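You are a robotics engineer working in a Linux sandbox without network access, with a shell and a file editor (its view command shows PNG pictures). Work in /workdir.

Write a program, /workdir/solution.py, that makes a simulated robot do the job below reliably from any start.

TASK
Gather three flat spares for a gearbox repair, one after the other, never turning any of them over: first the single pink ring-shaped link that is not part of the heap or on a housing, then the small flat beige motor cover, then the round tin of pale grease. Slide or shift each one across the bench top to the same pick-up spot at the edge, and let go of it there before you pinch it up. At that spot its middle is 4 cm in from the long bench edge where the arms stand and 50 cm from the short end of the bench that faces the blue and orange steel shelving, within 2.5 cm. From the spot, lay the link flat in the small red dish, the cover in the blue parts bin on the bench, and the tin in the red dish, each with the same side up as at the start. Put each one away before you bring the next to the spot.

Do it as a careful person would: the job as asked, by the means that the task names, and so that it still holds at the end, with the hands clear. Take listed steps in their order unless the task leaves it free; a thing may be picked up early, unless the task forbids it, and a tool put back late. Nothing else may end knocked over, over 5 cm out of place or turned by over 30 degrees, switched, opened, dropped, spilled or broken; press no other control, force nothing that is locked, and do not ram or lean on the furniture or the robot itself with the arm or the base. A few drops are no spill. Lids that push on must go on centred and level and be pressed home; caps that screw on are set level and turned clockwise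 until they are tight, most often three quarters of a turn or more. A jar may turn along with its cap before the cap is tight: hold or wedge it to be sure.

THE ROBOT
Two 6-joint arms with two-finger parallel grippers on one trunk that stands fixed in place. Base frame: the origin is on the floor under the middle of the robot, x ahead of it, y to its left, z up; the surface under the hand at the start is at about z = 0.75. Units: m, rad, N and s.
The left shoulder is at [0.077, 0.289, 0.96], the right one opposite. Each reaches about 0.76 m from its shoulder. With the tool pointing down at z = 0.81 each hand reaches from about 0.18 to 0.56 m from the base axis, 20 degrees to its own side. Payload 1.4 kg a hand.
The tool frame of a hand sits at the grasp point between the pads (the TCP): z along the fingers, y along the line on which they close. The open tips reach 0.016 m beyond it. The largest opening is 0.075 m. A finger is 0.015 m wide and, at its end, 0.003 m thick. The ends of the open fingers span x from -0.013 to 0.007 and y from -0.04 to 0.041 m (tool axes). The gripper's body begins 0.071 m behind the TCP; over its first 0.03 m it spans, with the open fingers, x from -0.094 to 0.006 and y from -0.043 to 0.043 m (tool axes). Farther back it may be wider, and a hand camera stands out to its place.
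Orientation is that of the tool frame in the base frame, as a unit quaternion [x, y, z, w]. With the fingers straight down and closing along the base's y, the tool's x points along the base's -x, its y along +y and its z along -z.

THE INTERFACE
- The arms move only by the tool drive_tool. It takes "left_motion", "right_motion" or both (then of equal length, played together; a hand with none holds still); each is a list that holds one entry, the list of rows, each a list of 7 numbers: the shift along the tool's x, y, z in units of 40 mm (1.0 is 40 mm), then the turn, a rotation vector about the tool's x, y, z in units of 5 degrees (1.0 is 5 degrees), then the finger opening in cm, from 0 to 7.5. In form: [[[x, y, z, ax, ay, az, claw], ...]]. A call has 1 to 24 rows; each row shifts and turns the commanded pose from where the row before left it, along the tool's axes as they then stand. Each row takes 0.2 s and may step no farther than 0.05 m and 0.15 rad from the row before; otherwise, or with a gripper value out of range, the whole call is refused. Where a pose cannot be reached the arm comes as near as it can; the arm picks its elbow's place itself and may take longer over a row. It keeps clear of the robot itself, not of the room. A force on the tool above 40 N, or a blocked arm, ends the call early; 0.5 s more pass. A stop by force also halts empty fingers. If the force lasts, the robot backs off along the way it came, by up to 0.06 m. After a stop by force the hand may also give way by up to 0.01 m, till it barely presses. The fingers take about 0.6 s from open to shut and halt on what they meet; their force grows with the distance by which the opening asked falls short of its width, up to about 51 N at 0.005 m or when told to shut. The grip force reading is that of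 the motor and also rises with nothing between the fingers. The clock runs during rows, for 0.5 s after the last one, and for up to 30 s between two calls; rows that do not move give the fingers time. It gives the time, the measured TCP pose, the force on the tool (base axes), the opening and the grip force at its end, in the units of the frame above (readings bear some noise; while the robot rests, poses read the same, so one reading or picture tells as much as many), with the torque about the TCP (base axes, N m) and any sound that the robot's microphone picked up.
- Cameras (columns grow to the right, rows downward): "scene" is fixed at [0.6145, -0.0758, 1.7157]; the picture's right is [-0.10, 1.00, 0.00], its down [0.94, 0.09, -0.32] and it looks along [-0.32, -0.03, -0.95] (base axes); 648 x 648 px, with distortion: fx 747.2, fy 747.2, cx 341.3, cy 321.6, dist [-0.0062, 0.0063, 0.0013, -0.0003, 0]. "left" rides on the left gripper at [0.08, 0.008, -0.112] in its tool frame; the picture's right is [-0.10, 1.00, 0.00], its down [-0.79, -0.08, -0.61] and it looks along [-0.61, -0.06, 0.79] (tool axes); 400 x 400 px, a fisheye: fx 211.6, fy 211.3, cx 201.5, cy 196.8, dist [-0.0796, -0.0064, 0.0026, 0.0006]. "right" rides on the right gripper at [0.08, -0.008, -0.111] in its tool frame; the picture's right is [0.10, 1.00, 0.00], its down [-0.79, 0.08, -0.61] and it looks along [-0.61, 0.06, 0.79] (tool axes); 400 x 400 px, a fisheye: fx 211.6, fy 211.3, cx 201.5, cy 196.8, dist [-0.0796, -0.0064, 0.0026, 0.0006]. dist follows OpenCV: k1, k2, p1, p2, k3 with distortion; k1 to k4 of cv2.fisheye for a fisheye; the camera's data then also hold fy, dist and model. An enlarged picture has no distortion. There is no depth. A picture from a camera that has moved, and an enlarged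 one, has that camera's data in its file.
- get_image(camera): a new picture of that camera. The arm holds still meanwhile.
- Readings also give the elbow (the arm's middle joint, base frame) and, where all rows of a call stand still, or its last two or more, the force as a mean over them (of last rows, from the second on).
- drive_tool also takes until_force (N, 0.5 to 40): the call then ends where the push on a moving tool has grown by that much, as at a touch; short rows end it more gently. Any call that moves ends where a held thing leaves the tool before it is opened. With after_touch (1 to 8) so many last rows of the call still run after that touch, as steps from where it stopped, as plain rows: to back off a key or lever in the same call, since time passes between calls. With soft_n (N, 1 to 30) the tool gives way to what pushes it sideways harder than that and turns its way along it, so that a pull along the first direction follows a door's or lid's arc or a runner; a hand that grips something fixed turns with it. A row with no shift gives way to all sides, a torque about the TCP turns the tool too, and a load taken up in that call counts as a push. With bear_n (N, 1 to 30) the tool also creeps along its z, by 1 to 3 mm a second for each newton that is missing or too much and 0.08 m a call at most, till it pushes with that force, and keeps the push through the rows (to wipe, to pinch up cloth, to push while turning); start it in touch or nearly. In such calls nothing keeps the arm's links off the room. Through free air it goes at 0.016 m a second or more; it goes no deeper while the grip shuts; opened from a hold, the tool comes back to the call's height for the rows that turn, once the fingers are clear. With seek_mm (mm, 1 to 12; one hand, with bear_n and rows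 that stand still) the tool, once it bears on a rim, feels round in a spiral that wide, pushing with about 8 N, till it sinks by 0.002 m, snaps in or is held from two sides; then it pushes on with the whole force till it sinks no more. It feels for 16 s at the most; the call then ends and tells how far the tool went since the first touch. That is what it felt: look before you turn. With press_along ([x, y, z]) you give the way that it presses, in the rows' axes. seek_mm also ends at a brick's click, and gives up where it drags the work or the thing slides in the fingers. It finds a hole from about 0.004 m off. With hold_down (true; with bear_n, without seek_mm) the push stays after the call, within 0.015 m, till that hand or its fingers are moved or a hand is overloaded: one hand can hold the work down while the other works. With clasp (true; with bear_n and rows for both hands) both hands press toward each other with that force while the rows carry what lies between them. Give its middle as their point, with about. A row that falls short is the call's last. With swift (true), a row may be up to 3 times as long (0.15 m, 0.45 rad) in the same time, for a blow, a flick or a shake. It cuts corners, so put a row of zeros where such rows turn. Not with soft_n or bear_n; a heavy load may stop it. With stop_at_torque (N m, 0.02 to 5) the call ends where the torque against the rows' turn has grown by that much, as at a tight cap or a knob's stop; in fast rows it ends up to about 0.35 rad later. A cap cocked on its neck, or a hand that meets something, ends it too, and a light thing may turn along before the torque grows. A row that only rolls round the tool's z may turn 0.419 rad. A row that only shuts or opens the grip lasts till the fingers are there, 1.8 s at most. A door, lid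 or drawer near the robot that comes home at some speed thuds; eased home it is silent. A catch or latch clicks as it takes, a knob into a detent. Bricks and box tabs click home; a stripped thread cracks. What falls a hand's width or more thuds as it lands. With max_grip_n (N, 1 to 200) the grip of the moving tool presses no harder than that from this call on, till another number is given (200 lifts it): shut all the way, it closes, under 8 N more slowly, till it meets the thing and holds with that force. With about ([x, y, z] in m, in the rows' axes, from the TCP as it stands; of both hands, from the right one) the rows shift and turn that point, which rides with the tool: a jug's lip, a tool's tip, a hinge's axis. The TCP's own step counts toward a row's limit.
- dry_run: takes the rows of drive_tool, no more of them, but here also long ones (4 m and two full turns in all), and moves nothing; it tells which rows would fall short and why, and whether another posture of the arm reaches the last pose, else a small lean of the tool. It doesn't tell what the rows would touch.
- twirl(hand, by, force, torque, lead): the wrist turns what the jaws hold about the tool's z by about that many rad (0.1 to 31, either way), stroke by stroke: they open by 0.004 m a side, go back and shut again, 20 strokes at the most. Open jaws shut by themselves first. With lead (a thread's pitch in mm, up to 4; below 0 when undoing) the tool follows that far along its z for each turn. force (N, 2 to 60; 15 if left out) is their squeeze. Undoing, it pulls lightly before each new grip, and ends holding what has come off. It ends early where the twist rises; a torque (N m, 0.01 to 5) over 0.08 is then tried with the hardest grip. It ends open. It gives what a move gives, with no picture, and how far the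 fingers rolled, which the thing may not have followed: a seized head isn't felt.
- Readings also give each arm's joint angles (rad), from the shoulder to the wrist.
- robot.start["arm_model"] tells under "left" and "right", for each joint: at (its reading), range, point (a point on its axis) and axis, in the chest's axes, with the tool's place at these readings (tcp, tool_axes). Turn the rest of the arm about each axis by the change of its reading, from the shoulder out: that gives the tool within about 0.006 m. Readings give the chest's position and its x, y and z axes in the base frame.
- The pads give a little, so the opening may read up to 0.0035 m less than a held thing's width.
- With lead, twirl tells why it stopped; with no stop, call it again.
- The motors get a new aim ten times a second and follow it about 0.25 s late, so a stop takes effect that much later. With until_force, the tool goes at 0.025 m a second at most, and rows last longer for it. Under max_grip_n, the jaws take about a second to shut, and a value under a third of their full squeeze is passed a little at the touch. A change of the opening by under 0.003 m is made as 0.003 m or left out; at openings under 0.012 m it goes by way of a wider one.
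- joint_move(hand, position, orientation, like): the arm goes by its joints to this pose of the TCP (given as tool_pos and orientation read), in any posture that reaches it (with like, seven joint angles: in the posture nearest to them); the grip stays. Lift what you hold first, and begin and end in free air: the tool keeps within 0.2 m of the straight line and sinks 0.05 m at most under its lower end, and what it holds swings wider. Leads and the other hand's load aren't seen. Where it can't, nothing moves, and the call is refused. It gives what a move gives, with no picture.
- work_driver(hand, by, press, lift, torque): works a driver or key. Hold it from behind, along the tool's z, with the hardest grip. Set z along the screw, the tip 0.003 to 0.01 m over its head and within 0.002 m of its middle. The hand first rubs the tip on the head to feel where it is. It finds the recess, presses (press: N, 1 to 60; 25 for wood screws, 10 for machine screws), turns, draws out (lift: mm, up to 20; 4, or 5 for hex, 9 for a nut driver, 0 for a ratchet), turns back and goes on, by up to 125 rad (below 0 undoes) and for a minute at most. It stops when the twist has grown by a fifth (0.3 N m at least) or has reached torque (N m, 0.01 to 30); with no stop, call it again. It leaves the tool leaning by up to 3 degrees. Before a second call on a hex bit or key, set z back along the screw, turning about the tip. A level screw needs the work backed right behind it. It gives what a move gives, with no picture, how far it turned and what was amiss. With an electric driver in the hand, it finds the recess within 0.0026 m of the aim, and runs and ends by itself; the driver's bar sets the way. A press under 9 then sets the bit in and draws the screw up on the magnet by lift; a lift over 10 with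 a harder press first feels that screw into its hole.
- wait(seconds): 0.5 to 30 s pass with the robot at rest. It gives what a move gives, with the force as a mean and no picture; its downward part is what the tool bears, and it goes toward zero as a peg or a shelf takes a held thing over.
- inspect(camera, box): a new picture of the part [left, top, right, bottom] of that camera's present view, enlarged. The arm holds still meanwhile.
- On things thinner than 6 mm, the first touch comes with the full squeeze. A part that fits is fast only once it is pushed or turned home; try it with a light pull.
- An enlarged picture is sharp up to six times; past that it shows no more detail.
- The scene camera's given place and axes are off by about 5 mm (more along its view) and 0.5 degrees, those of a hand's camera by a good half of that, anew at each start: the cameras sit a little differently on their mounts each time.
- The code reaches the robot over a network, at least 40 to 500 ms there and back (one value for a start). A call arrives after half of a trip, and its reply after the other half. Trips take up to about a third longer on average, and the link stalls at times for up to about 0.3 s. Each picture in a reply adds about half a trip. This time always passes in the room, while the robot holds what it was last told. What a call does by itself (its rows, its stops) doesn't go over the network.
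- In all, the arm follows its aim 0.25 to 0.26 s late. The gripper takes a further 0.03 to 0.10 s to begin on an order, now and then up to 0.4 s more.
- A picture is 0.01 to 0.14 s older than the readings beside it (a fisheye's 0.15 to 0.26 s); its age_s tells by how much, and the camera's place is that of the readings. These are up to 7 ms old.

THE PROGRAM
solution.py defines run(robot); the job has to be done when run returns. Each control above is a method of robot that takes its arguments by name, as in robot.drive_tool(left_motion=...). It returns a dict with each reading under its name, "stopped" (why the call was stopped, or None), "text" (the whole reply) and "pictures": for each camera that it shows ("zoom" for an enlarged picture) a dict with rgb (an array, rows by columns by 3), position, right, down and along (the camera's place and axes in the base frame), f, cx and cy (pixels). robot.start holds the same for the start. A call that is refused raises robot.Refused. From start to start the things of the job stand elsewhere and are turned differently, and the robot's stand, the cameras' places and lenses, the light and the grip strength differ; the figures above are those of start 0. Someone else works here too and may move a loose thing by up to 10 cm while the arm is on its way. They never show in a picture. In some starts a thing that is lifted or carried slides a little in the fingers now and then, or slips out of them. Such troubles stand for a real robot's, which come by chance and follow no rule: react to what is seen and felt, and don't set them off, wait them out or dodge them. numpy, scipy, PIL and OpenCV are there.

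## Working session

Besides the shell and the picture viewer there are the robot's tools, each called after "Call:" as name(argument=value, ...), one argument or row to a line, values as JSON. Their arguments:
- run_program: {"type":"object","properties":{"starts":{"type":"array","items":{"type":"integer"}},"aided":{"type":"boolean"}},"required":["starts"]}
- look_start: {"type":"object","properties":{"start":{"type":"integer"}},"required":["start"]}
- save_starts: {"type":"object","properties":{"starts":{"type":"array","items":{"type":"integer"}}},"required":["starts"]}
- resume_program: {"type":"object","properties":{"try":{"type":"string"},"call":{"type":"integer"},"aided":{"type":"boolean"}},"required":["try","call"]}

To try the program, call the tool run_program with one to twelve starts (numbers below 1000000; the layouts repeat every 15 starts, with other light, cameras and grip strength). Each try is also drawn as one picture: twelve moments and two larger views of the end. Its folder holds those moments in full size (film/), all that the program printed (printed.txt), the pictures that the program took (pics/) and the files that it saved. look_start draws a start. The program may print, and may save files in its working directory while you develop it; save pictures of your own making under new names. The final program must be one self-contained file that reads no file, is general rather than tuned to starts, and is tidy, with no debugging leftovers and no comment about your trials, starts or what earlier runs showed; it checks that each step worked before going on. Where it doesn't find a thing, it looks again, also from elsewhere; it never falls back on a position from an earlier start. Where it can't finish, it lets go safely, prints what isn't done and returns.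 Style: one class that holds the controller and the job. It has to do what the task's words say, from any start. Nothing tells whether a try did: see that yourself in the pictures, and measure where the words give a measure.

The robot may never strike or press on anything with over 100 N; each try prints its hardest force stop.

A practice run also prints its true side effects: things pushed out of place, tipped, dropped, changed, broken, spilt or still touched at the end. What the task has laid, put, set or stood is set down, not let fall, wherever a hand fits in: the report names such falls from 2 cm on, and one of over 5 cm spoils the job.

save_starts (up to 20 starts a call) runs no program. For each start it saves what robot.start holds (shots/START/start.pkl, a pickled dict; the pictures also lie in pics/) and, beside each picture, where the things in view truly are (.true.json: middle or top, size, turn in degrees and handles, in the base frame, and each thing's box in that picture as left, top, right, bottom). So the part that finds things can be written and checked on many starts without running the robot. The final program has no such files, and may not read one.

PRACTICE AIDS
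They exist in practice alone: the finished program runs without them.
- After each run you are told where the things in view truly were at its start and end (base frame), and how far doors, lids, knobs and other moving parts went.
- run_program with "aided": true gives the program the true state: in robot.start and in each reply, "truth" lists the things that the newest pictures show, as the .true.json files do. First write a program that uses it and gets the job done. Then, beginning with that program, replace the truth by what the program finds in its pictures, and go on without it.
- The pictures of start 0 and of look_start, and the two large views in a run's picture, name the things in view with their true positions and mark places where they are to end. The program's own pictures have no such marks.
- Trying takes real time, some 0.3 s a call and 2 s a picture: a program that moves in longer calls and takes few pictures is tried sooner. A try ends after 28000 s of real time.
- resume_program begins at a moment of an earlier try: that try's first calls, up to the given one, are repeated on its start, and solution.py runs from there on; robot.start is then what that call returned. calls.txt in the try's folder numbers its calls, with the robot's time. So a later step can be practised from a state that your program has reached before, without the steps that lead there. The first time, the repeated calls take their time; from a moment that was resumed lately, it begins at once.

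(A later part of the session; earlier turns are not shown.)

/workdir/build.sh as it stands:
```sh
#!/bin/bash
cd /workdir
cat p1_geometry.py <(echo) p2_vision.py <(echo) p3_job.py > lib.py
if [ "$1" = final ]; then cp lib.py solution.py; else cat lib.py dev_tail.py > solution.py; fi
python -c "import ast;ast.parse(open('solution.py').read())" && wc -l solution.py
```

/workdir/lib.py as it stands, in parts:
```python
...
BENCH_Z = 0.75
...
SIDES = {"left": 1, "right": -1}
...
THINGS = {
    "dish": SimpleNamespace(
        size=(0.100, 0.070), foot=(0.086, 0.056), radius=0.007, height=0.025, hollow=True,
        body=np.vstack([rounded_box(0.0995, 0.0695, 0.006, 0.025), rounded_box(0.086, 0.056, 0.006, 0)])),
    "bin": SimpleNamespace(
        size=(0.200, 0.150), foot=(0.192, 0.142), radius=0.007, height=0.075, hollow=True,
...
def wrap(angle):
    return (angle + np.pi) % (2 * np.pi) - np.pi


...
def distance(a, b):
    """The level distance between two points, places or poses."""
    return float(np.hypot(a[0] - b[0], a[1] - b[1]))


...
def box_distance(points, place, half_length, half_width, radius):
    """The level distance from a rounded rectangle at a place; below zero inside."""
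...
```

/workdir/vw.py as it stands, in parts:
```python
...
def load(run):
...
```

```bash
cd /workdir; python judge.py runs/025_start*; sed -n 20,150p runs/025_start1005/calls.txt | awk '{printf "%s:%s:%s  ", $1,$2,substr($4,1,5)} END{print ""}'; ls runs/025_start1005/pics/*.png | xargs -n1 basename | sort -n | head -60 | tr '\n' ' '
```

```text
025_start1005 offset spread [3 2] link 10mm@206 10mm@209 2mm@240 | cover 4mm@316 | tin 1mm@402
025_start1006 offset spread [3 1] link 5mm@91 | cover 10mm@192 4mm@223 | tin 7mm@314
025_start1007 offset spread [1 2] link 9mm@79 | cover 5mm@174 2mm@203 | tin 5mm@292
025_start1008 offset spread [2 3] link 6mm@70 | cover 9mm@176 | tin 4mm@268
025_start1009 offset spread [2 1] link 3mm@77 9mm@112 15mm@114 | cover 2mm@194 | tin 7mm@279 7mm@281
025_start1010 offset spread [3 3] link 5mm@77 | cover 4mm@164 | tin 5mm@244
025_start1011 offset spread [1 1] link 5mm@99 | cover 5mm@185 | tin 2mm@277 2mm@280
025_start1012 offset spread [0 3] link 7mm@98 | cover 6mm@183 | tin 5mm@274
025_start1013 offset spread [3 2] link 7mm@79 | cover 5mm@169 | tin 5mm@258
025_start1014 offset spread [3 3] link 6mm@75 4mm@178 | cover 3mm@270 | tin 1mm@364
20:26.0:drive  21:26.3:get_i  22:28.7:drive  23:28.9:get_i  24:31.9:drive  25:32.1:get_i  26:38.5:drive  27:38.8:get_i  28:39.4:inspe  29:39.9:get_i  30:43.5:drive  31:45.7:drive  32:46.0:get_i  33:46.5:get_i  34:48.5:drive  35:49.7:drive  36:50.9:drive  37:51.9:drive  38:52.9:drive  39:53.9:drive  40:54.9:drive  41:55.9:drive  42:56.9:drive  43:57.9:drive  44:58.9:drive  45:59.9:drive  46:60.2:get_i  47:62.4:drive  48:68.0:drive  49:69.6:drive  50:69.8:get_i  51:77.3:drive  52:79.4:drive  53:79.7:get_i  54:80.3:get_i  55:82.3:drive  56:83.5:drive  57:84.8:drive  58:85.8:drive  59:86.8:drive  60:87.8:drive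  61:88.8:drive  62:89.8:drive  63:90.8:drive  64:91.8:drive  65:92.8:drive  66:93.8:drive  67:94.1:get_i  68:96.5:drive  69:97.5:drive  70:98.8:drive  71:100.2:drive  72:101.4:drive  73:102.6:drive  74:103.8:drive  75:104.1:get_i  76:105.6:drive  77:106.8:drive  78:108.0:drive  79:109.4:drive  80:110.5:drive  81:110.8:get_i  82:112.1:drive  83:113.2:drive  84:114.6:drive  85:116.4:drive  86:117.8:drive  87:119.6:drive  88:125.2:drive  89:126.7:drive  90:127.0:get_i  91:127.7:inspe  92:134.0:drive  93:134.3:get_i  94:134.9:get_i  95:136.8:drive  96:138.0:drive  97:139.2:drive  98:140.2:drive  99:141.2:drive  100:142.2:drive  101:143.2:drive  102:144.2:drive  103:145.2:drive  104:146.2:drive  105:147.2:drive  106:147.5:get_i  107:149.1:drive  108:150.3:drive  109:151.3:drive  110:152.3:drive  111:153.5:drive  112:154.5:drive  113:155.5:drive  114:156.5:drive  115:157.5:drive  116:158.5:drive  117:159.5:drive  118:160.5:drive  119:160.8:get_i  120:163.3:drive  121:165.1:wait  122:167.1:drive  123:172.1:drive  124:173.1:joint  125:173.4:get_i  126:174.1:inspe  127:180.2:drive  128:180.5:get_i  129:181.2:get_i  130:183.2:drive  131:184.3:drive  132:185.5:drive  133:186.5:drive  134:187.5:drive  135:188.5:drive  136:189.5:drive  137:190.5:drive  138:191.5:drive  139:192.5:drive  140:193.5:drive  141:194.5:drive  142:195.5:drive  143:195.8:get_i  144:198.7:drive  145:199.7:drive  146:200.9:drive  147:202.1:drive  148:203.3:drive  149:204.5:drive  150:204.8:get_i  
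000_left.png 000_right.png 000_scene.png 004_scene.png 005_zoom.png 006_zoom.png 007_zoom.png 008_zoom.png 009_zoom.png 012_left.png 013_zoom.png 014_left.png 016_left.png 020_right.png 021_zoom.png 022_right.png 025_right.png 027_right.png 030_scene.png 033_scene.png 034_zoom.png 035_right.png 039_scene.png 040_right.png 055_right.png 061_scene.png 065_scene.png 066_right.png 081_right.png 091_right.png 098_right.png 109_scene.png 110_zoom.png 113_scene.png 114_left.png 127_left.png 142_left.png 149_scene.png 150_zoom.png 152_scene.png 153_right.png 168_right.png 176_right.png 184_scene.png 186_scene.png 187_left.png 201_left.png 206_scene.png 207_zoom.png 209_scene.png 210_left.png 225_left.png 230_left.png 240_scene.png 242_scene.png 243_left.png 258_left.png 263_scene.png 264_left.png 281_left.png 
```

View /workdir/runs/025_start1005/film.png

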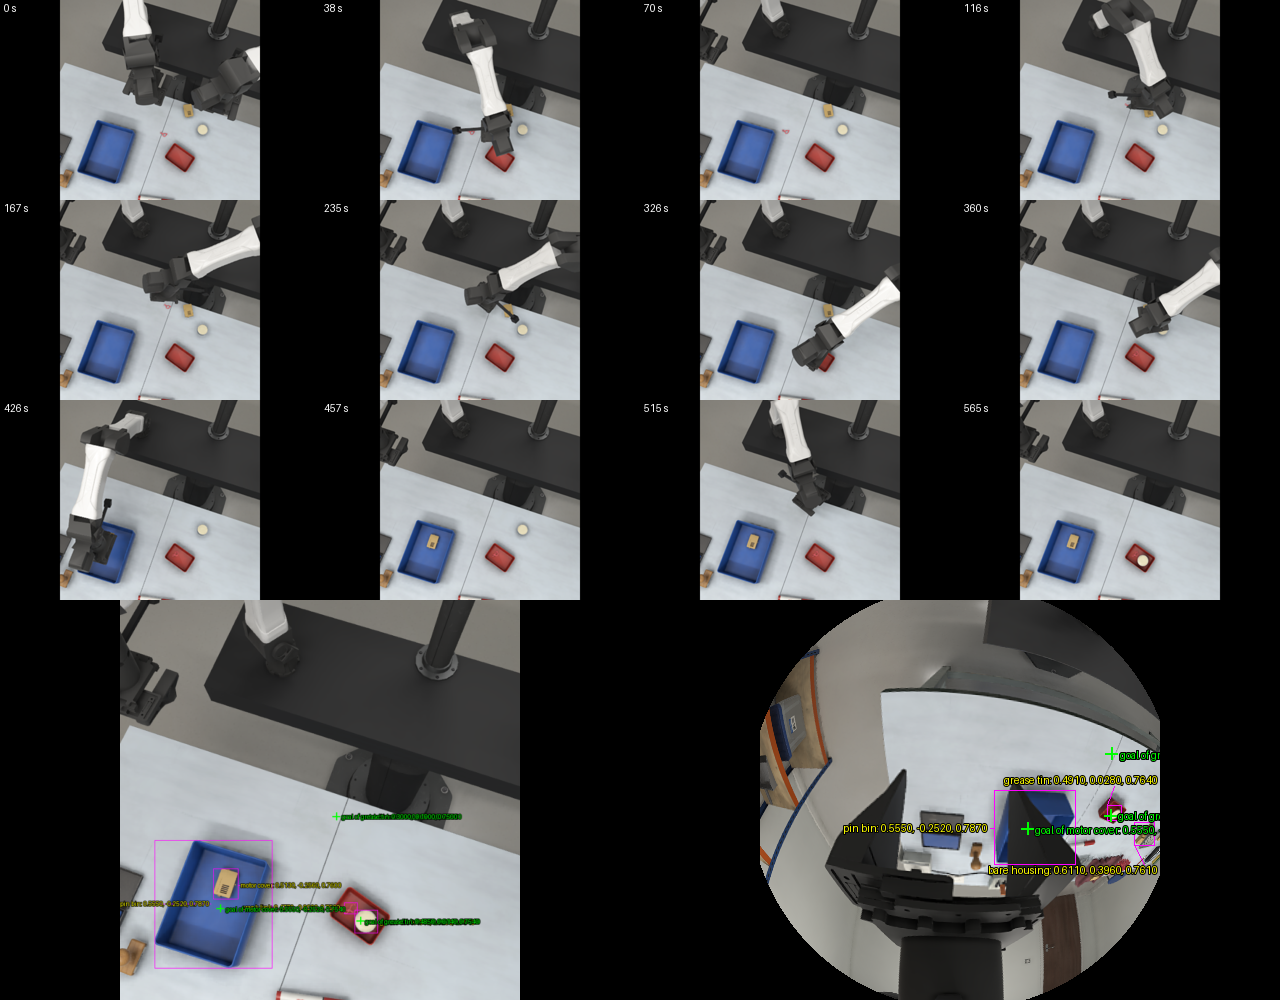

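```bash
cd /workdir && python - <<'E'
import cv2,numpy as np
r='runs/025_start1005/pics/'
fs=['040_right','055_right','114_left','127_left','142_left','187_left','201_left','225_left']
im=[]
for f in fs:
    a=cv2.imread(r+f+'.png')[110:330,90:310]; a=cv2.resize(a,(400,400),interpolation=cv2.INTER_CUBIC); cv2.putText(a,f,(5,20),0,.6,(0,255,0),2); im.append(a)
cv2.imwrite('view/a.png',np.vstack([np.hstack(im[:4]),np.hstack(im[4:])]))
E
cat runs/025_start1005/printed.txt | head; ls runs/025_start1005
```

```text
Trouble with the link: it is not between the fingers.
Trouble with the link: the left hand stopped (stopped in row 1 (left hand): the force on the tool passed its limit at 40 N (the readings are from after the stop); the commanded pose is now the measured one).
Trouble with the link: the fingers do not hold it.
The link lies in the dish.
The cover lies in the bin.
The tin lies in the dish.
calls.txt
film
film.png
pics
printed.txt
solution.py
```

View /workdir/view/a.png

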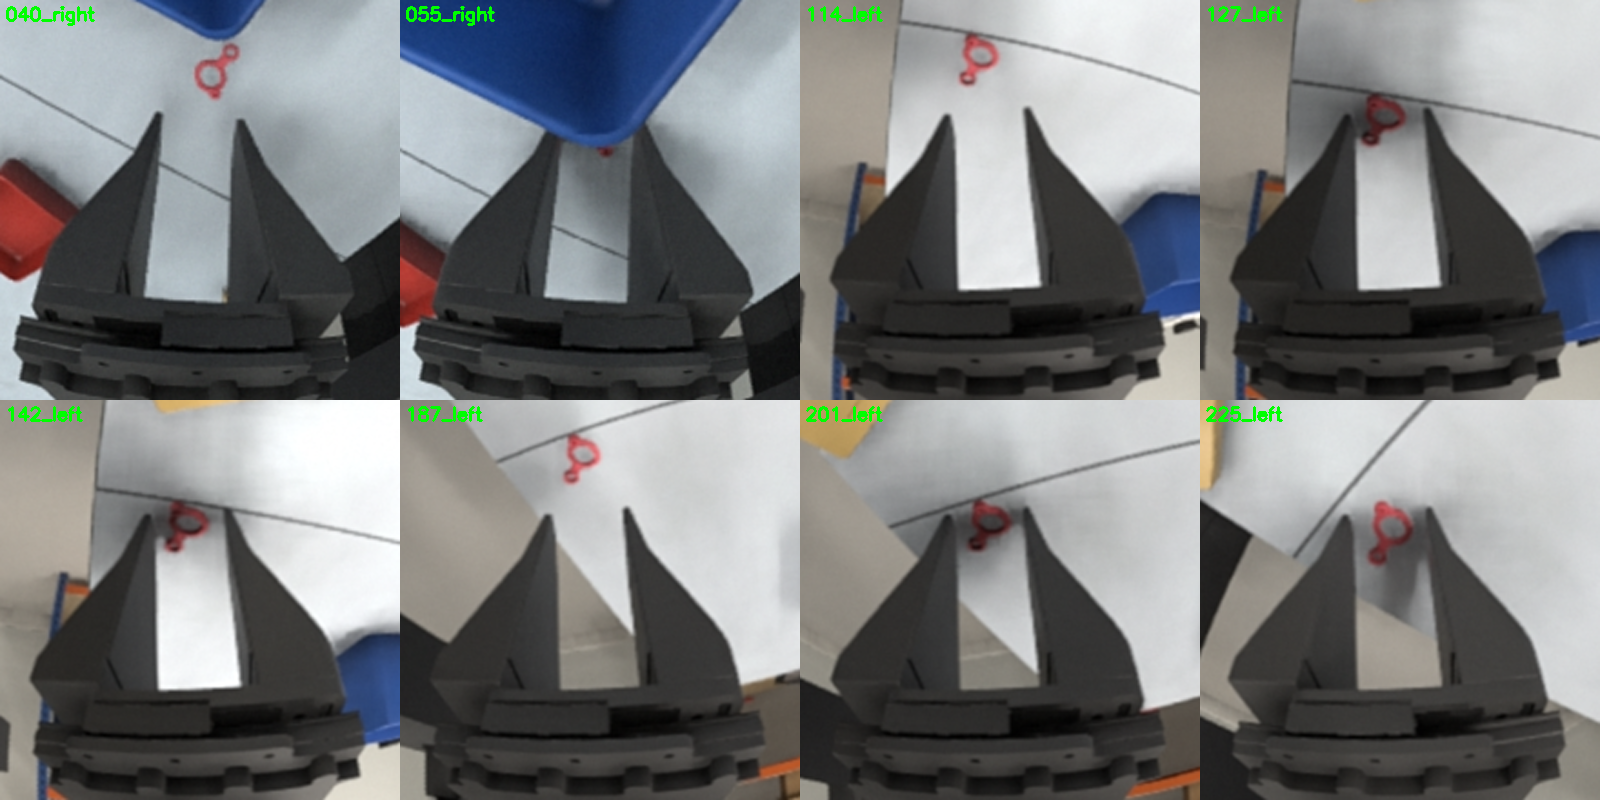

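```bash
cd /workdir && ./build.sh dev
```

```text
1382 solution.py
```

Call:
run_program(
  starts=[1005,1014],
  aided=true,
)

```text
start 1005: the program ran to its end; ended at 353 s after 253 calls; force stops 0; side effects: none; picture: runs/026_start1005/film.png
truly, at the start (base frame, m): crank link middle [0.416, -0.078, 0.752], turned 80.0 degrees; bare bench strip top [0.395, 0.25, 0.75], turned 90.0 degrees; reject dish top [0.484, 0.013, 0.754], turned 74.0 degrees; motor cover middle [0.291, -0.012, 0.756], turned -152.0 degrees; pin bin top [0.555, -0.252, 0.754], turned 93.0 degrees; grease tin middle [0.35, 0.065, 0.76], turned -95.0 degrees; reject dish middle [0.484, 0.013, 0.762], turned 74.0 degrees; pin bin middle [0.555, -0.252, 0.787], turned 93.0 degrees; marker pen middle [0.66, -0.02, 0.759], turned 102.0 degrees
truly, at the end (base frame, m): crank link middle [0.477, -0.007, 0.756], turned 136.0 degrees; bare bench strip top [0.395, 0.25, 0.75], turned 90.0 degrees; reject dish top [0.484, 0.013, 0.754], turned 74.0 degrees; motor cover middle [0.528, -0.283, 0.76], turned -88.0 degrees; pin bin top [0.555, -0.252, 0.754], turned 93.0 degrees; grease tin middle [0.486, 0.026, 0.764], turned -143.0 degrees; pin bin middle [0.555, -0.252, 0.787], turned 93.0 degrees; bare housing middle [0.611, 0.396, 0.761], turned 81.0 degrees
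truly, parts that move: count key slides from 0 (shut) to 2 (open) mm: -0 at the start, -0 to -0 on the way, -0 at the end; contact arm turns from -4 (shut) to 100 (open) degrees: 100 at the start, 100 to 100 on the way, 100 at the end
The link lies in the dish.
The cover lies in the bin.
The tin lies in the dish.

start 1014: the program ran to its end; ended at 72 s after 43 calls; force stops 0; side effects: none; picture: runs/026_start1014/film.png
truly, at the start (base frame, m): crank link middle [0.45, 0.001, 0.752], turned 6.0 degrees; bare bench strip top [0.395, 0.35, 0.75], turned 90.0 degrees; reject dish top [0.493, 0.095, 0.754], turned 114.0 degrees; motor cover middle [0.403, 0.184, 0.756], turned 95.0 degrees; pin bin top [0.603, -0.123, 0.754], turned -106.0 degrees; grease tin middle [0.396, 0.282, 0.76], turned 78.0 degrees; reject dish middle [0.493, 0.095, 0.762], turned 114.0 degrees; marker pen middle [0.66, 0.08, 0.759], turned 102.0 degrees; ink pad middle [0.625, -0.375, 0.758], turned 90.0 degrees
truly, at the end (base frame, m): crank link middle [0.496, -0.022, 0.752], turned 2.0 degrees; bare bench strip top [0.395, 0.35, 0.75], turned 90.0 degrees; reject dish top [0.493, 0.095, 0.754], turned 114.0 degrees; motor cover middle [0.403, 0.184, 0.756], turned 95.0 degrees; pin bin top [0.603, -0.123, 0.754], turned -106.0 degrees; grease tin middle [0.396, 0.282, 0.76], turned 78.0 degrees; bare housing middle [0.611, 0.496, 0.761], turned 81.0 degrees
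truly, parts that move: zero key slides from 0 (shut) to 2 (open) mm: -0 at the start, -0 to -0 on the way, -0 at the end
Trouble with the link: no hand can get at it.
Trouble with the link: no hand can get at it.
Trouble with the link: no hand can get at it.
Trouble with the link: no hand can get at it.
Trouble with the link: no hand can get at it.
Trouble with the link: no hand can get at it.
Trouble with the link: no hand can get at it.
Trouble with the link: no hand can get at it.
Trouble with the link: no hand can get at it.
Trouble with the link: no hand can get at it.
Trouble with the link: no hand can get at it.
Trouble with the link: no hand can get at it.
Cannot go on: the link did not get into the dish.
The link is NOT put away in the dish.
The cover is NOT put away in the bin.
The tin is NOT put away in the dish.
```

```bash
cd /workdir; grep -v "get_image\|inspect" runs/026_start1014/dev.txt | sed -n 18,45p | cut -c1-220; cat t_mc.py; ls runs/026_start1014/pics/*.png | xargs -n1 basename | tr '\n' ' '
```

```text
    16 t17 r n7 [291.4 -330.9 933.6 -0 1] lag [1.4 -0.9 3.6] g75.0/0 F [0 0 1]  
   align right dish,bin,link,cover,tin d [-22.5 12.2 -9.3] shift [-22.5 12.2 -9.3] turn [ 0.3  0.8 -0.9]
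    20 t20 r n7 [308.4 -181.8 910.0 17 0] lag [-1.6 -1.8 0.0] g75.0/0 F [-4 -2  0]  
   align right bin,cover,tin d [3.0 -10.8 4.9] shift [-19.5 1.4 -4.4] turn [-0.9 -0.1 -0.1]
    22 t23 r n6 [299.5 -249.6 985.7 1 5] lag [-0.5 0.4 -4.3] g75.0/0 F [2 0 1]  
   align right dish,bin,link,cover,tin,edge d [-1.1 2.4 1.8] shift [-20.6 3.8 -2.6] turn [-0.5  1.1  0.1]
   prepare spot [282.4 9.1 750.0] edge [243.9 241.0] mounts [2.2 1.0 0.2] [1.8 0.6 1.9] spot err [-0.3 1.6] (2.3s)
== withdraw
    24 t26 r n9 [251.3 -449.8 983.6 -0 0] lag [1.3 0.2 -1.4] g75.0/0 F [-3  2 -2]  
== locate
   survey dish[475.7 103.2 750.0 114 1] d[-17.3 8.2] bin[586.6 -115.5 750.0 164 1] d[-16.4 7.5] link[433.8 7.3 750.0 22 1] d[-16.2 6.3] cover[384.7 192.8 750.0 95 1] d[-18.3 8.8] tin[377.6 291.5 750.0 174 1] d[-18.4 9.5]
== slide_to_spot link dish
   plan_slide right [438.4 9.3 751.1 36 12] cost 5.3 path [362.3 10.8 751.1 44 12] [286.3 12.3 751.1 51 12] (2.3s)
    26 t34 r n22 [442.1 8.6 794.4 36 13] lag [3.7 -0.7 8.3] g28.3/0 F [ 0 -1  2]   |link [494.0 -21.0 752.0] y2 t0
   note link () True [479.9 -15.5 750.0 18 1] d[-16.1 6.5] cands 0.96/1.02/0.96 (0.1s)
   survey dish?[475.7 103.2 750.0 114 1] d[-17.3 8.2] bin[586.6 -115.5 750.0 164 1] d[-16.4 7.5] link[479.9 -15.5 750.0 18 1] d[-16.1 6.5] cover[384.7 192.8 750.0 95 1] d[-18.3 8.8] tin[377.6 291.5 750.0 174 1] d[-18.4 9
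   align right dish,bin,link,cover,tin d [5.3 -2.3 -0.2] shift [-15.3 1.5 -2.7] turn [-1.9  1.  -0.1]
   note dish (0.004,) True [475.7 103.2 750.0 114 1] d[-17.3 8.2] cands 0.80/0.63/0.80 (0.1s)
   note link () True [480.9 -15.3 750.0 18 1] d[-15.1 6.7] cands 0.88/1.09/0.88 (0.2s)
   plan_slide None (2.1s)
  !! hover_over no hand can get at it
  !! slide_to_spot no hand can get at it
== withdraw
    30 t39 r n5 [441.1 4.3 845.6 36 10] lag [-2.5 -2.7 -9.4] g28.3/0 F [-2 -2 -3]  
    31 t44 r n20 [250.6 -448.3 983.5 -0 0] lag [0.6 1.7 -1.5] g75.0/0 F [-2  3 -3]  
== locate
   survey dish[475.7 103.2 750.0 114 1] d[-17.3 8.2] bin[586.6 -115.5 750.0 164 1] d[-16.4 7.5] link[480.9 -15.3 750.0 18 1] d[-15.1 6.7] cover[384.7 192.8 750.0 95 1] d[-18.3 8.8] tin[377.6 291.5 750.0 174 1] d[-18.4 9.
== slide_to_spot link dish
"""planner feasibility when a spare has been moved"""
from t_plan import *
rng=np.random.default_rng(int(sys.argv[1])); bad=0; N=int(sys.argv[2]); cs=[]
for it in range(N):
    i=rng.integers(15); j=layout(i); k=rng.integers(3); n,c=ORDER[k]
    for o,h in ORDER[:k]: j.places[o]=j.places[h]+[0,0,.004,0,0]+np.r_[heading(j.places[h][3])*.022,0,np.pi/2,0]
    base=j.places[n].copy() if rng.random()<.5 else np.r_[j.spot,rng.uniform(-3,3),1]
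    while True:
        p=base+np.r_[rng.uniform(.02,.1)*heading(rng.uniform(-np.pi,np.pi)),0,0,0]
        foot=put(rounded_box(*THINGS[n].size,THINGS[n].radius,0),p)
        room=room_for(p[None],foot[None],j.others(n))[0]
        if foot[:,0].min()>j.edge[0,0]+.003 and room>.004 and not container_at(p,j.places): break
    j.places[n]=p; g=j.plan_slide(n,c)
    cs.append(g.cost if g else 99)
    if g is None or g.cost>12: print(i,n,pp(p),f'edge {1000*(p[0]-j.edge[0,0]):.0f} room {room*1000:.0f}',g and (g.hand,pp(g.pose),round(g.cost,1)),flush=True)
print(np.percentile(cs,[50,90,95,99]).round(1),np.mean(np.array(cs)==99))
000_left.png 000_right.png 000_scene.png 003_scene.png 004_zoom.png 005_zoom.png 006_zoom.png 007_zoom.png 008_zoom.png 010_left.png 011_zoom.png 012_left.png 015_left.png 019_right.png 020_zoom.png 021_right.png 023_right.png 026_right.png 028_scene.png 031_scene.png 032_zoom.png 033_right.png 037_scene.png 038_scene.png 039_scene.png 040_scene.png 041_scene.png 042_scene.png 043_scene.png 044_scene.png 045_scene.png 046_scene.png 047_scene.png 048_scene.png 
```

View /workdir/runs/026_start1014/film.png

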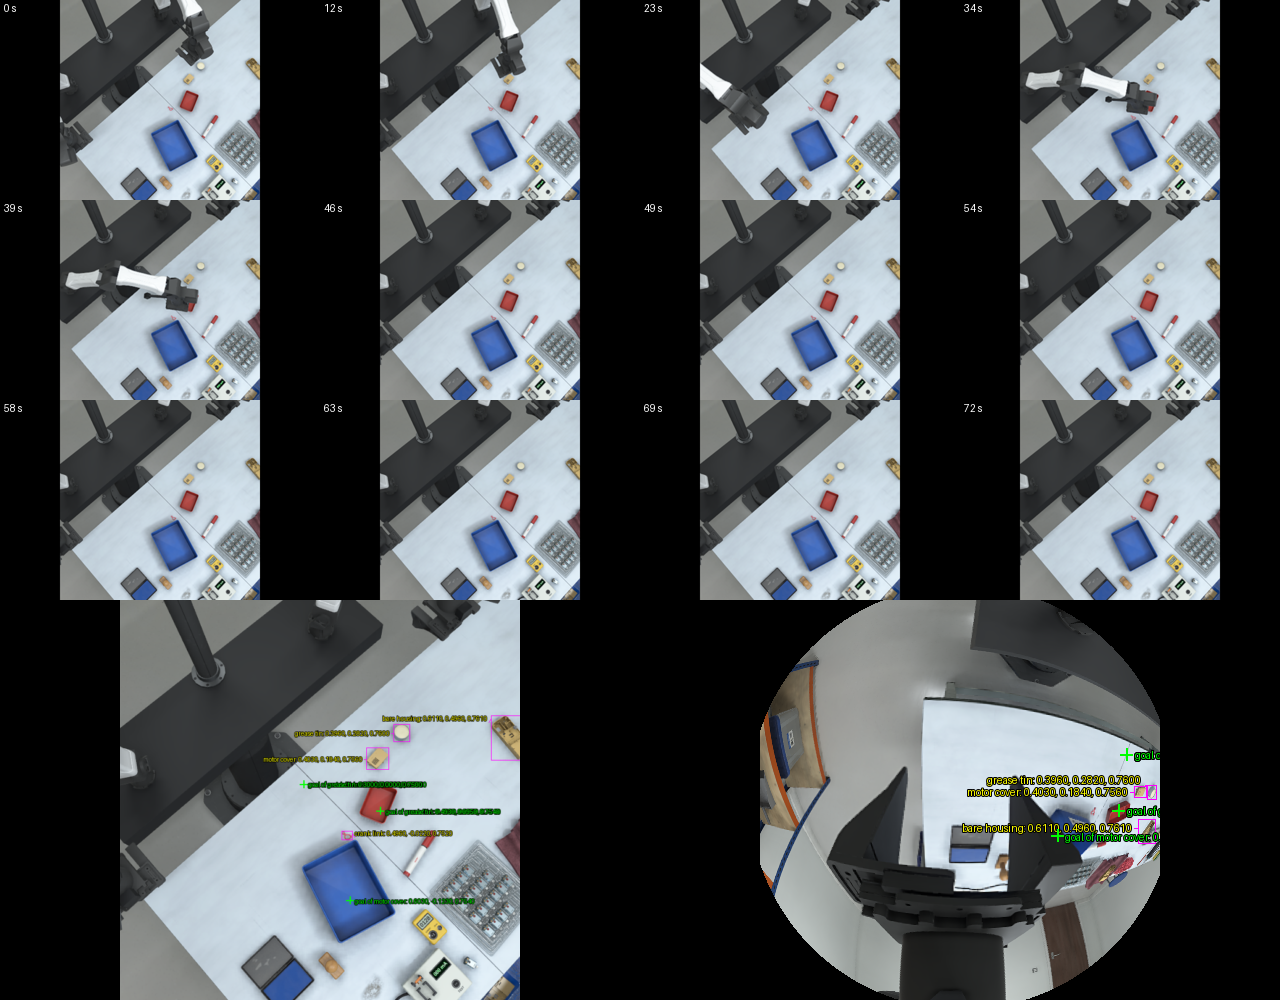

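```bash
cd /workdir && cat t_plan.py; cat > t_dist.py <<'E'
import glob,pickle,numpy as np
from lib import *
NAME={'crank link':'link','motor cover':'cover','grease tin':'tin','reject dish':'dish','pin bin':'bin'}
N=0
for f in sorted(glob.glob('runs/*/log.pkl')):
    try: L=pickle.load(open(f,'rb'))
    except Exception: continue
    if not isinstance(L,list) or len(L[0])!=3 or not L[0][2].get('truth'): continue
    N+=1; T={}; low={}; first={}
    for i,(n,k,r) in enumerate(L):
        tools=[np.array(r[h+'_tool_pos']) for h in SIDES if h+'_tool_pos' in r]
        for nm in T:
            if any(np.linalg.norm(t-T[nm][:3])<(0.035 if not THINGS[nm].hollow else 0) for t in tools): low[nm]=i
        for t in r.get('truth') or []:
            if t['name'] in NAME and 'centre' in t:
                nm=NAME[t['name']]; v=np.r_[t['centre'],np.radians(t.get('yaw',0)),1]
                if nm not in T: first[nm]=v
                T[nm]=v
    # compare the start with the place just before the first touch
    T={}; touched=set(); before={}
    for i,(n,k,r) in enumerate(L):
        for t in r.get('truth') or []:
            if t['name'] in NAME and 'centre' in t:
                nm=NAME[t['name']]; T[nm]=np.r_[t['centre'],np.radians(t.get('yaw',0)),1]
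                if nm not in touched: before[nm]=(i,T[nm],dict(T))
        for nm in T:
            if any(np.linalg.norm(np.array(r[h+'_tool_pos'])-T[nm][:3])<0.035 for h in SIDES if h+'_tool_pos' in r): touched.add(nm)
    for nm,(i,v,TT) in before.items():
        d=distance(v,first[nm])
        if d>0.012:
            P={o:np.r_[p[:2],BENCH_Z,p[3]+(np.pi/2 if o=='bin' else 0),1] for o,p in TT.items()}
            gaps={o:round(1000*float(box_distance(v[None,:3],P[o],THINGS[o].size[0]/2,THINGS[o].size[1]/2,THINGS[o].radius)[0])) for o in P if o!=nm}
            print(f[5:-8],nm,f'by {d*1000:.0f}',((v-first[nm])[:2]*1000).round(),f'turn {np.degrees(wrap(v[3]-first[nm][3])):.0f}','centre to',gaps)
print(N)
E
python t_dist.py
```

```text
from lib import *
import pickle, json, sys, time
NAME={'crank link':'link','motor cover':'cover','grease tin':'tin','reject dish':'dish','pin bin':'bin'}
def pp(p): return '['+' '.join(f'{x*1000:.0f}' for x in p[:2])+f' {np.degrees(p[3]):.0f} {np.degrees(p[4]):.0f}]'
def layout(i):
    s=pickle.load(open(f'shots/{i}/start.pkl','rb')); T={}
    for k in range(i%15,60,15):
      for c in('scene','left','right'):
        for t in json.load(open(f'shots/{k}/pics/000_{c}.true.json'))['things']:
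            if 'centre' in t and t['name'] in NAME:
                n=NAME[t['name']]; T[n]=np.array([*t['centre'][:2],.75,np.radians(t['yaw']+{'link':16,'bin':90}.get(n,0)),1])
            if 'strip' in t['name']: ex,ey=t['top'][0]-.135,t['top'][1]-.85
    j=SpareGatherer(SimpleNamespace(start=s)); j.places={n:T[n] for n in THINGS}
    j.edge=np.array([[ex,-.3,.75],[ex,.3,.75]]); j.spot=np.array([ex+.04,ey+.5,.75])
    return j
if __name__=='__main__':
  for i in range(int(sys.argv[1]),int(sys.argv[2])):
    j=layout(i); print(i,'spot',j.spot[:2],{n:pp(p) for n,p in j.places.items() if n in('dish','bin')})
    for n,c in ORDER:
        t=time.time(); g=j.plan_slide(n,c)
        if g is None: print('  ',n,'NO PLAN',pp(j.places[n])); continue
        t1=time.time()-t
        j.places[n]=under_hand(g.path[-1],g.held); g2=j.plan_transfer(n,c,j.places[n],{}); r=j.plan_release(n,c,g2)
        g2.pose=g2.pose; j.pose=lambda h,p=g2.pose:p; path=j.plan_carry(n,g2,raised(r.pose,THINGS[c].height+CARRY_ROOM-FLOOR_THICKNESS))
        sh=load_outline(path,n,g2.held)*[1,1,0]+[0,0,BENCH_Z]; clear=room_for(path,sh,{o:p for o,p in j.others(n).items() if container_at(p,j.places)!=c}).min()
        print(f'      carry len {np.linalg.norm(np.diff(path[:,:2],axis=0),axis=1).sum()*1000:.0f} vs {distance(path[0],path[-1])*1000:.0f} clear {clear*1000:.0f} strain {strain(j.arms[g2.hand],path,0).max():.1f} z {path[:,2].max()*1000:.0f}')
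        room=room_for(r.pose[None],outline(r.pose[None],n,THINGS[n].size[1]+RELEASE_PLAY,g2.held),j.others(n))[0]
        room0=room_for(g.pose[None],outline(g.pose[None],n,THINGS[n].opening,None),j.others(n))[0]
        j.places[n]=under_hand(r.pose,g2.held); loc=in_hand(j.places[c],j.places[n])
        print(f'   {n:5s} {g.hand[0]} {pp(g.pose)} r{room0*1000:.0f} {pp(g.path[0])} {pp(g.path[1])} c{g.cost:.1f} {t1:.1f}s | {g2.hand[0]} {pp(g2.pose)} {pp(r.pose)} c{g2.cost:.1f} room {room*1000:.1f} st {posture(j.arms[g2.hand],r.pose[None])[0][0]:.2f} at {loc[0]*1000:.0f},{loc[1]*1000:.0f}')Traceback (most recent call last):
  File "/workdir/t_dist.py", line 8, in <module>
    if not isinstance(L,list) or len(L[0])!=3 or not L[0][2].get('truth'): continue
                                                     ^^^^^^^^^^^
AttributeError: 'NoneType' object has no attribute 'get'
```

```bash
cd /workdir && sed -i "s/if not isinstance(L,list) or len(L\[0\])!=3 or not L\[0\]\[2\].get('truth'): continue/if not isinstance(L,list) or len(L[0])!=3 or not isinstance(L[0][2],dict) or not L[0][2].get('truth'): continue/" t_dist.py && python t_dist.py
```

```text
013_start4 cover by 98 [ 16. -97.] turn 8 centre to {'link': 151, 'tin': 150, 'dish': 121, 'bin': 159}
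015_start12 link by 99 [-53.  84.] turn 2 centre to {'cover': 67, 'tin': 149, 'dish': 69, 'bin': 175}
017_start18 cover by 93 [ 34. -87.] turn 0 centre to {'link': 144, 'tin': 139, 'bin': 191, 'dish': 81}
017_start21 tin by 51 [-50.   8.] turn -6 centre to {'link': 223, 'cover': 400, 'dish': 190, 'bin': 328}
018_start16 tin by 91 [-10. -90.] turn 0 centre to {'link': 187, 'cover': 313, 'bin': 249, 'dish': 138}
018_start20 tin by 68 [-68.   6.] turn -3 centre to {'link': 208, 'cover': 346, 'dish': 163, 'bin': 281}
018_start26 tin by 53 [53. -1.] turn -1 centre to {'link': 103, 'cover': 376, 'dish': 79, 'bin': 310}
018_start29 link by 91 [ 51. -75.] turn 7 centre to {'cover': 263, 'tin': 361, 'dish': 254, 'bin': 97}
018_start33 tin by 95 [-21.  93.] turn 1 centre to {'link': 295, 'cover': 499, 'bin': 438, 'dish': 229}
018_start38 tin by 78 [-65.  43.] turn -3 centre to {'link': 238, 'cover': 418, 'dish': 180, 'bin': 353}
018_start40 link by 56 [14. 54.] turn 18 centre to {'cover': 146, 'tin': 154, 'bin': 88, 'dish': 74}
019_start40 link by 86 [-52.  68.] turn 5 centre to {'cover': 109, 'tin': 140, 'bin': 142, 'dish': 126}
020_start66 tin by 54 [-53.  10.] turn -7 centre to {'link': 220, 'cover': 401, 'dish': 193, 'bin': 332}
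022_start91 link by 14 [-11.  -9.] turn 16 centre to {'cover': 35, 'tin': 251, 'bin': 61, 'dish': 10}
022_start91 dish by 28 [-17. -22.] turn -14 centre to {'link': 54, 'cover': 53, 'tin': 217, 'bin': 114}
023_start111 link by 84 [-57. -62.] turn 1 centre to {'cover': 64, 'tin': 211, 'dish': 97, 'bin': 118}
023_start121 cover by 90 [-18. -88.] turn 25 centre to {'link': 145, 'tin': 276, 'dish': 123, 'bin': 56}
024_start165 tin by 62 [-31. -54.] turn 4 centre to {'link': 139, 'cover': 305, 'dish': 123, 'bin': 237}
026_start1005 tin by 64 [-59. -26.] turn 2 centre to {'link': 176, 'cover': 368, 'dish': 158, 'bin': 276}
026_start1014 link by 51 [ 46. -23.] turn -4 centre to {'cover': 195, 'tin': 299, 'dish': 60, 'bin': 31}
112
```

```bash
cd /workdir && cat > solution.py <<'E'
import numpy as np
def show(r):
    print(r['time_s'], r['left_tool_pos'], r['left_orientation'], r['left_wrist_force'], r['left_moment'], r['left_finger_gap'], r['left_grasp_force'], r['stopped'])
def run(robot):
    show(robot.wait(seconds=0.5))
    r=robot.drive_tool(left_motion=[[[0]*6+[0]]*2], max_grip_n=5); show(r); print(r['text'])
    robot.get_image(camera='left')
    show(robot.wait(seconds=1))
E
```

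```text
(no output)
```

Call:
resume_program(
  try="runs/025_start1005",
  call=119,
  aided=true,
)

```text
start 1005: the program ran to its end; ended at 167 s after 4 calls; force stops 0; side effects: link is still touched; picture: runs/027_start1005/film.png
truly, at the start (base frame, m): crank link middle [0.416, -0.078, 0.752], turned 80.0 degrees; bare bench strip top [0.395, 0.25, 0.75], turned 90.0 degrees; reject dish top [0.484, 0.013, 0.754], turned 74.0 degrees; motor cover middle [0.291, -0.012, 0.756], turned -152.0 degrees; pin bin top [0.555, -0.252, 0.754], turned 93.0 degrees; grease tin middle [0.35, 0.065, 0.76], turned -95.0 degrees; reject dish middle [0.484, 0.013, 0.762], turned 74.0 degrees; pin bin middle [0.555, -0.252, 0.787], turned 93.0 degrees; marker pen middle [0.66, -0.02, 0.759], turned 102.0 degrees
truly, at the end (base frame, m): crank link middle [0.296, -0.099, 0.752], turned 81.0 degrees; bare bench strip top [0.395, 0.25, 0.75], turned 90.0 degrees; reject dish top [0.484, 0.013, 0.754], turned 74.0 degrees; motor cover middle [0.291, -0.012, 0.756], turned -152.0 degrees; pin bin top [0.555, -0.252, 0.754], turned 93.0 degrees; grease tin middle [0.35, 0.065, 0.76], turned -95.0 degrees; reject dish middle [0.484, 0.013, 0.762], turned 74.0 degrees; pin bin middle [0.555, -0.252, 0.787], turned 93.0 degrees; marker pen middle [0.66, -0.02, 0.759], turned 102.0 degrees
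162.3 [0.2988, -0.0893, 0.7681] [0.565, 0.812, -0.084, 0.119] [-1.7, 2.6, 1.0] [-0.01, -0.04, 0.05] 0.0279 0.1 None
164.3 [0.2991, -0.0907, 0.7689] [0.565, 0.812, -0.085, 0.12] [-1.4, 2.3, 0.2] [-0.01, -0.04, -0.01] 0.0143 5.3 None
time_s: 164.3
left_tool_pos: [0.2991, -0.0907, 0.7689]
left_orientation: [0.565, 0.812, -0.085, 0.12]
left_wrist_force: [-1.4, 2.3, 0.2]
left_mean force: [-2.01, 3.22, 0.91]
left_moment: [-0.01, -0.04, -0.01]
left_finger_gap: 0.0143
left_grasp_force: 5.3
left_joint angles: [1.019, 0.822, 0.0, 1.522, 0.508, 1.513, -0.19]
left_elbow: [0.1719, 0.118, 1.1399]
right_tool_pos: [0.2672, -0.45, 1.0113]
right_orientation: [-0.015, 0.999, -0.033, -0.013]
right_wrist_force: [-0.8, 1.6, 0.4]
right_mean force: [-1.0, 0.52, -0.58]
right_moment: [-0.01, 0.02, 0.03]
right_finger_gap: 0.075
right_grasp_force: 0.0
right_joint angles: [-0.494, 0.07, 0.0, 1.635, 1.426, 1.642, -0.524]
right_elbow: [0.094, -0.3181, 1.223]
left joints allow a turn about the tool's z of: [1.92, -2.269]
chest position: [0.0, 0.0001, 0.9598]
chest axes: [[1.0, 0.0, 0.0], [0.0, 1.0, 0.0], [0.0, 0.0, 1.0]]
166.5 [0.2991, -0.0908, 0.7688] [0.565, 0.812, -0.085, 0.12] [-1.6, 2.6, 0.9] [-0.02, 0.01, 0.03] 0.0143 5.1 None
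```

```bash
cd /workdir && cat > solution.py <<'E'
import numpy as np
def show(r):
    print(r['time_s'], r['left_tool_pos'], r['left_orientation'], r['left_wrist_force'], r['left_moment'], r['left_finger_gap'], r['left_grasp_force'], r['stopped'])
def run(robot):
    show(robot.start)
    robot.get_image(camera='left')
    show(robot.wait(seconds=1))
E
```

```text
(no output)
```

Call:
resume_program(
  try="runs/025_start1005",
  call=120,
  aided=true,
)

```text
start 1005: the program ran to its end; ended at 166 s after 2 calls; force stops 1, the hardest at 40 N; side effects: none; picture: runs/028_start1005/film.png
truly, at the start (base frame, m): crank link middle [0.416, -0.078, 0.752], turned 80.0 degrees; bare bench strip top [0.395, 0.25, 0.75], turned 90.0 degrees; reject dish top [0.484, 0.013, 0.754], turned 74.0 degrees; motor cover middle [0.291, -0.012, 0.756], turned -152.0 degrees; pin bin top [0.555, -0.252, 0.754], turned 93.0 degrees; grease tin middle [0.35, 0.065, 0.76], turned -95.0 degrees; reject dish middle [0.484, 0.013, 0.762], turned 74.0 degrees; pin bin middle [0.555, -0.252, 0.787], turned 93.0 degrees; marker pen middle [0.66, -0.02, 0.759], turned 102.0 degrees
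truly, at the end (base frame, m): crank link middle [0.3, -0.103, 0.752], turned 73.0 degrees; bare bench strip top [0.395, 0.25, 0.75], turned 90.0 degrees; reject dish top [0.484, 0.013, 0.754], turned 74.0 degrees; motor cover middle [0.291, -0.012, 0.756], turned -152.0 degrees; pin bin top [0.555, -0.252, 0.754], turned 93.0 degrees; grease tin middle [0.35, 0.065, 0.76], turned -95.0 degrees; reject dish middle [0.484, 0.013, 0.762], turned 74.0 degrees; pin bin middle [0.555, -0.252, 0.787], turned 93.0 degrees; marker pen middle [0.66, -0.02, 0.759], turned 102.0 degrees
163.3 [0.2991, -0.0907, 0.772] [0.565, 0.812, -0.085, 0.121] [-1.2, 2.4, -0.4] [-0.04, 0.0, 0.02] 0.0 10.3 stopped in row 1 (left hand): the force on the tool passed its limit at 40 N (the readings are from after the stop); the commanded pose is now the measured one
165.5 [0.299, -0.0908, 0.772] [0.565, 0.812, -0.085, 0.121] [0.1, 1.1, 0.6] [-0.01, 0.02, 0.02] 0.0 10.6 None
```

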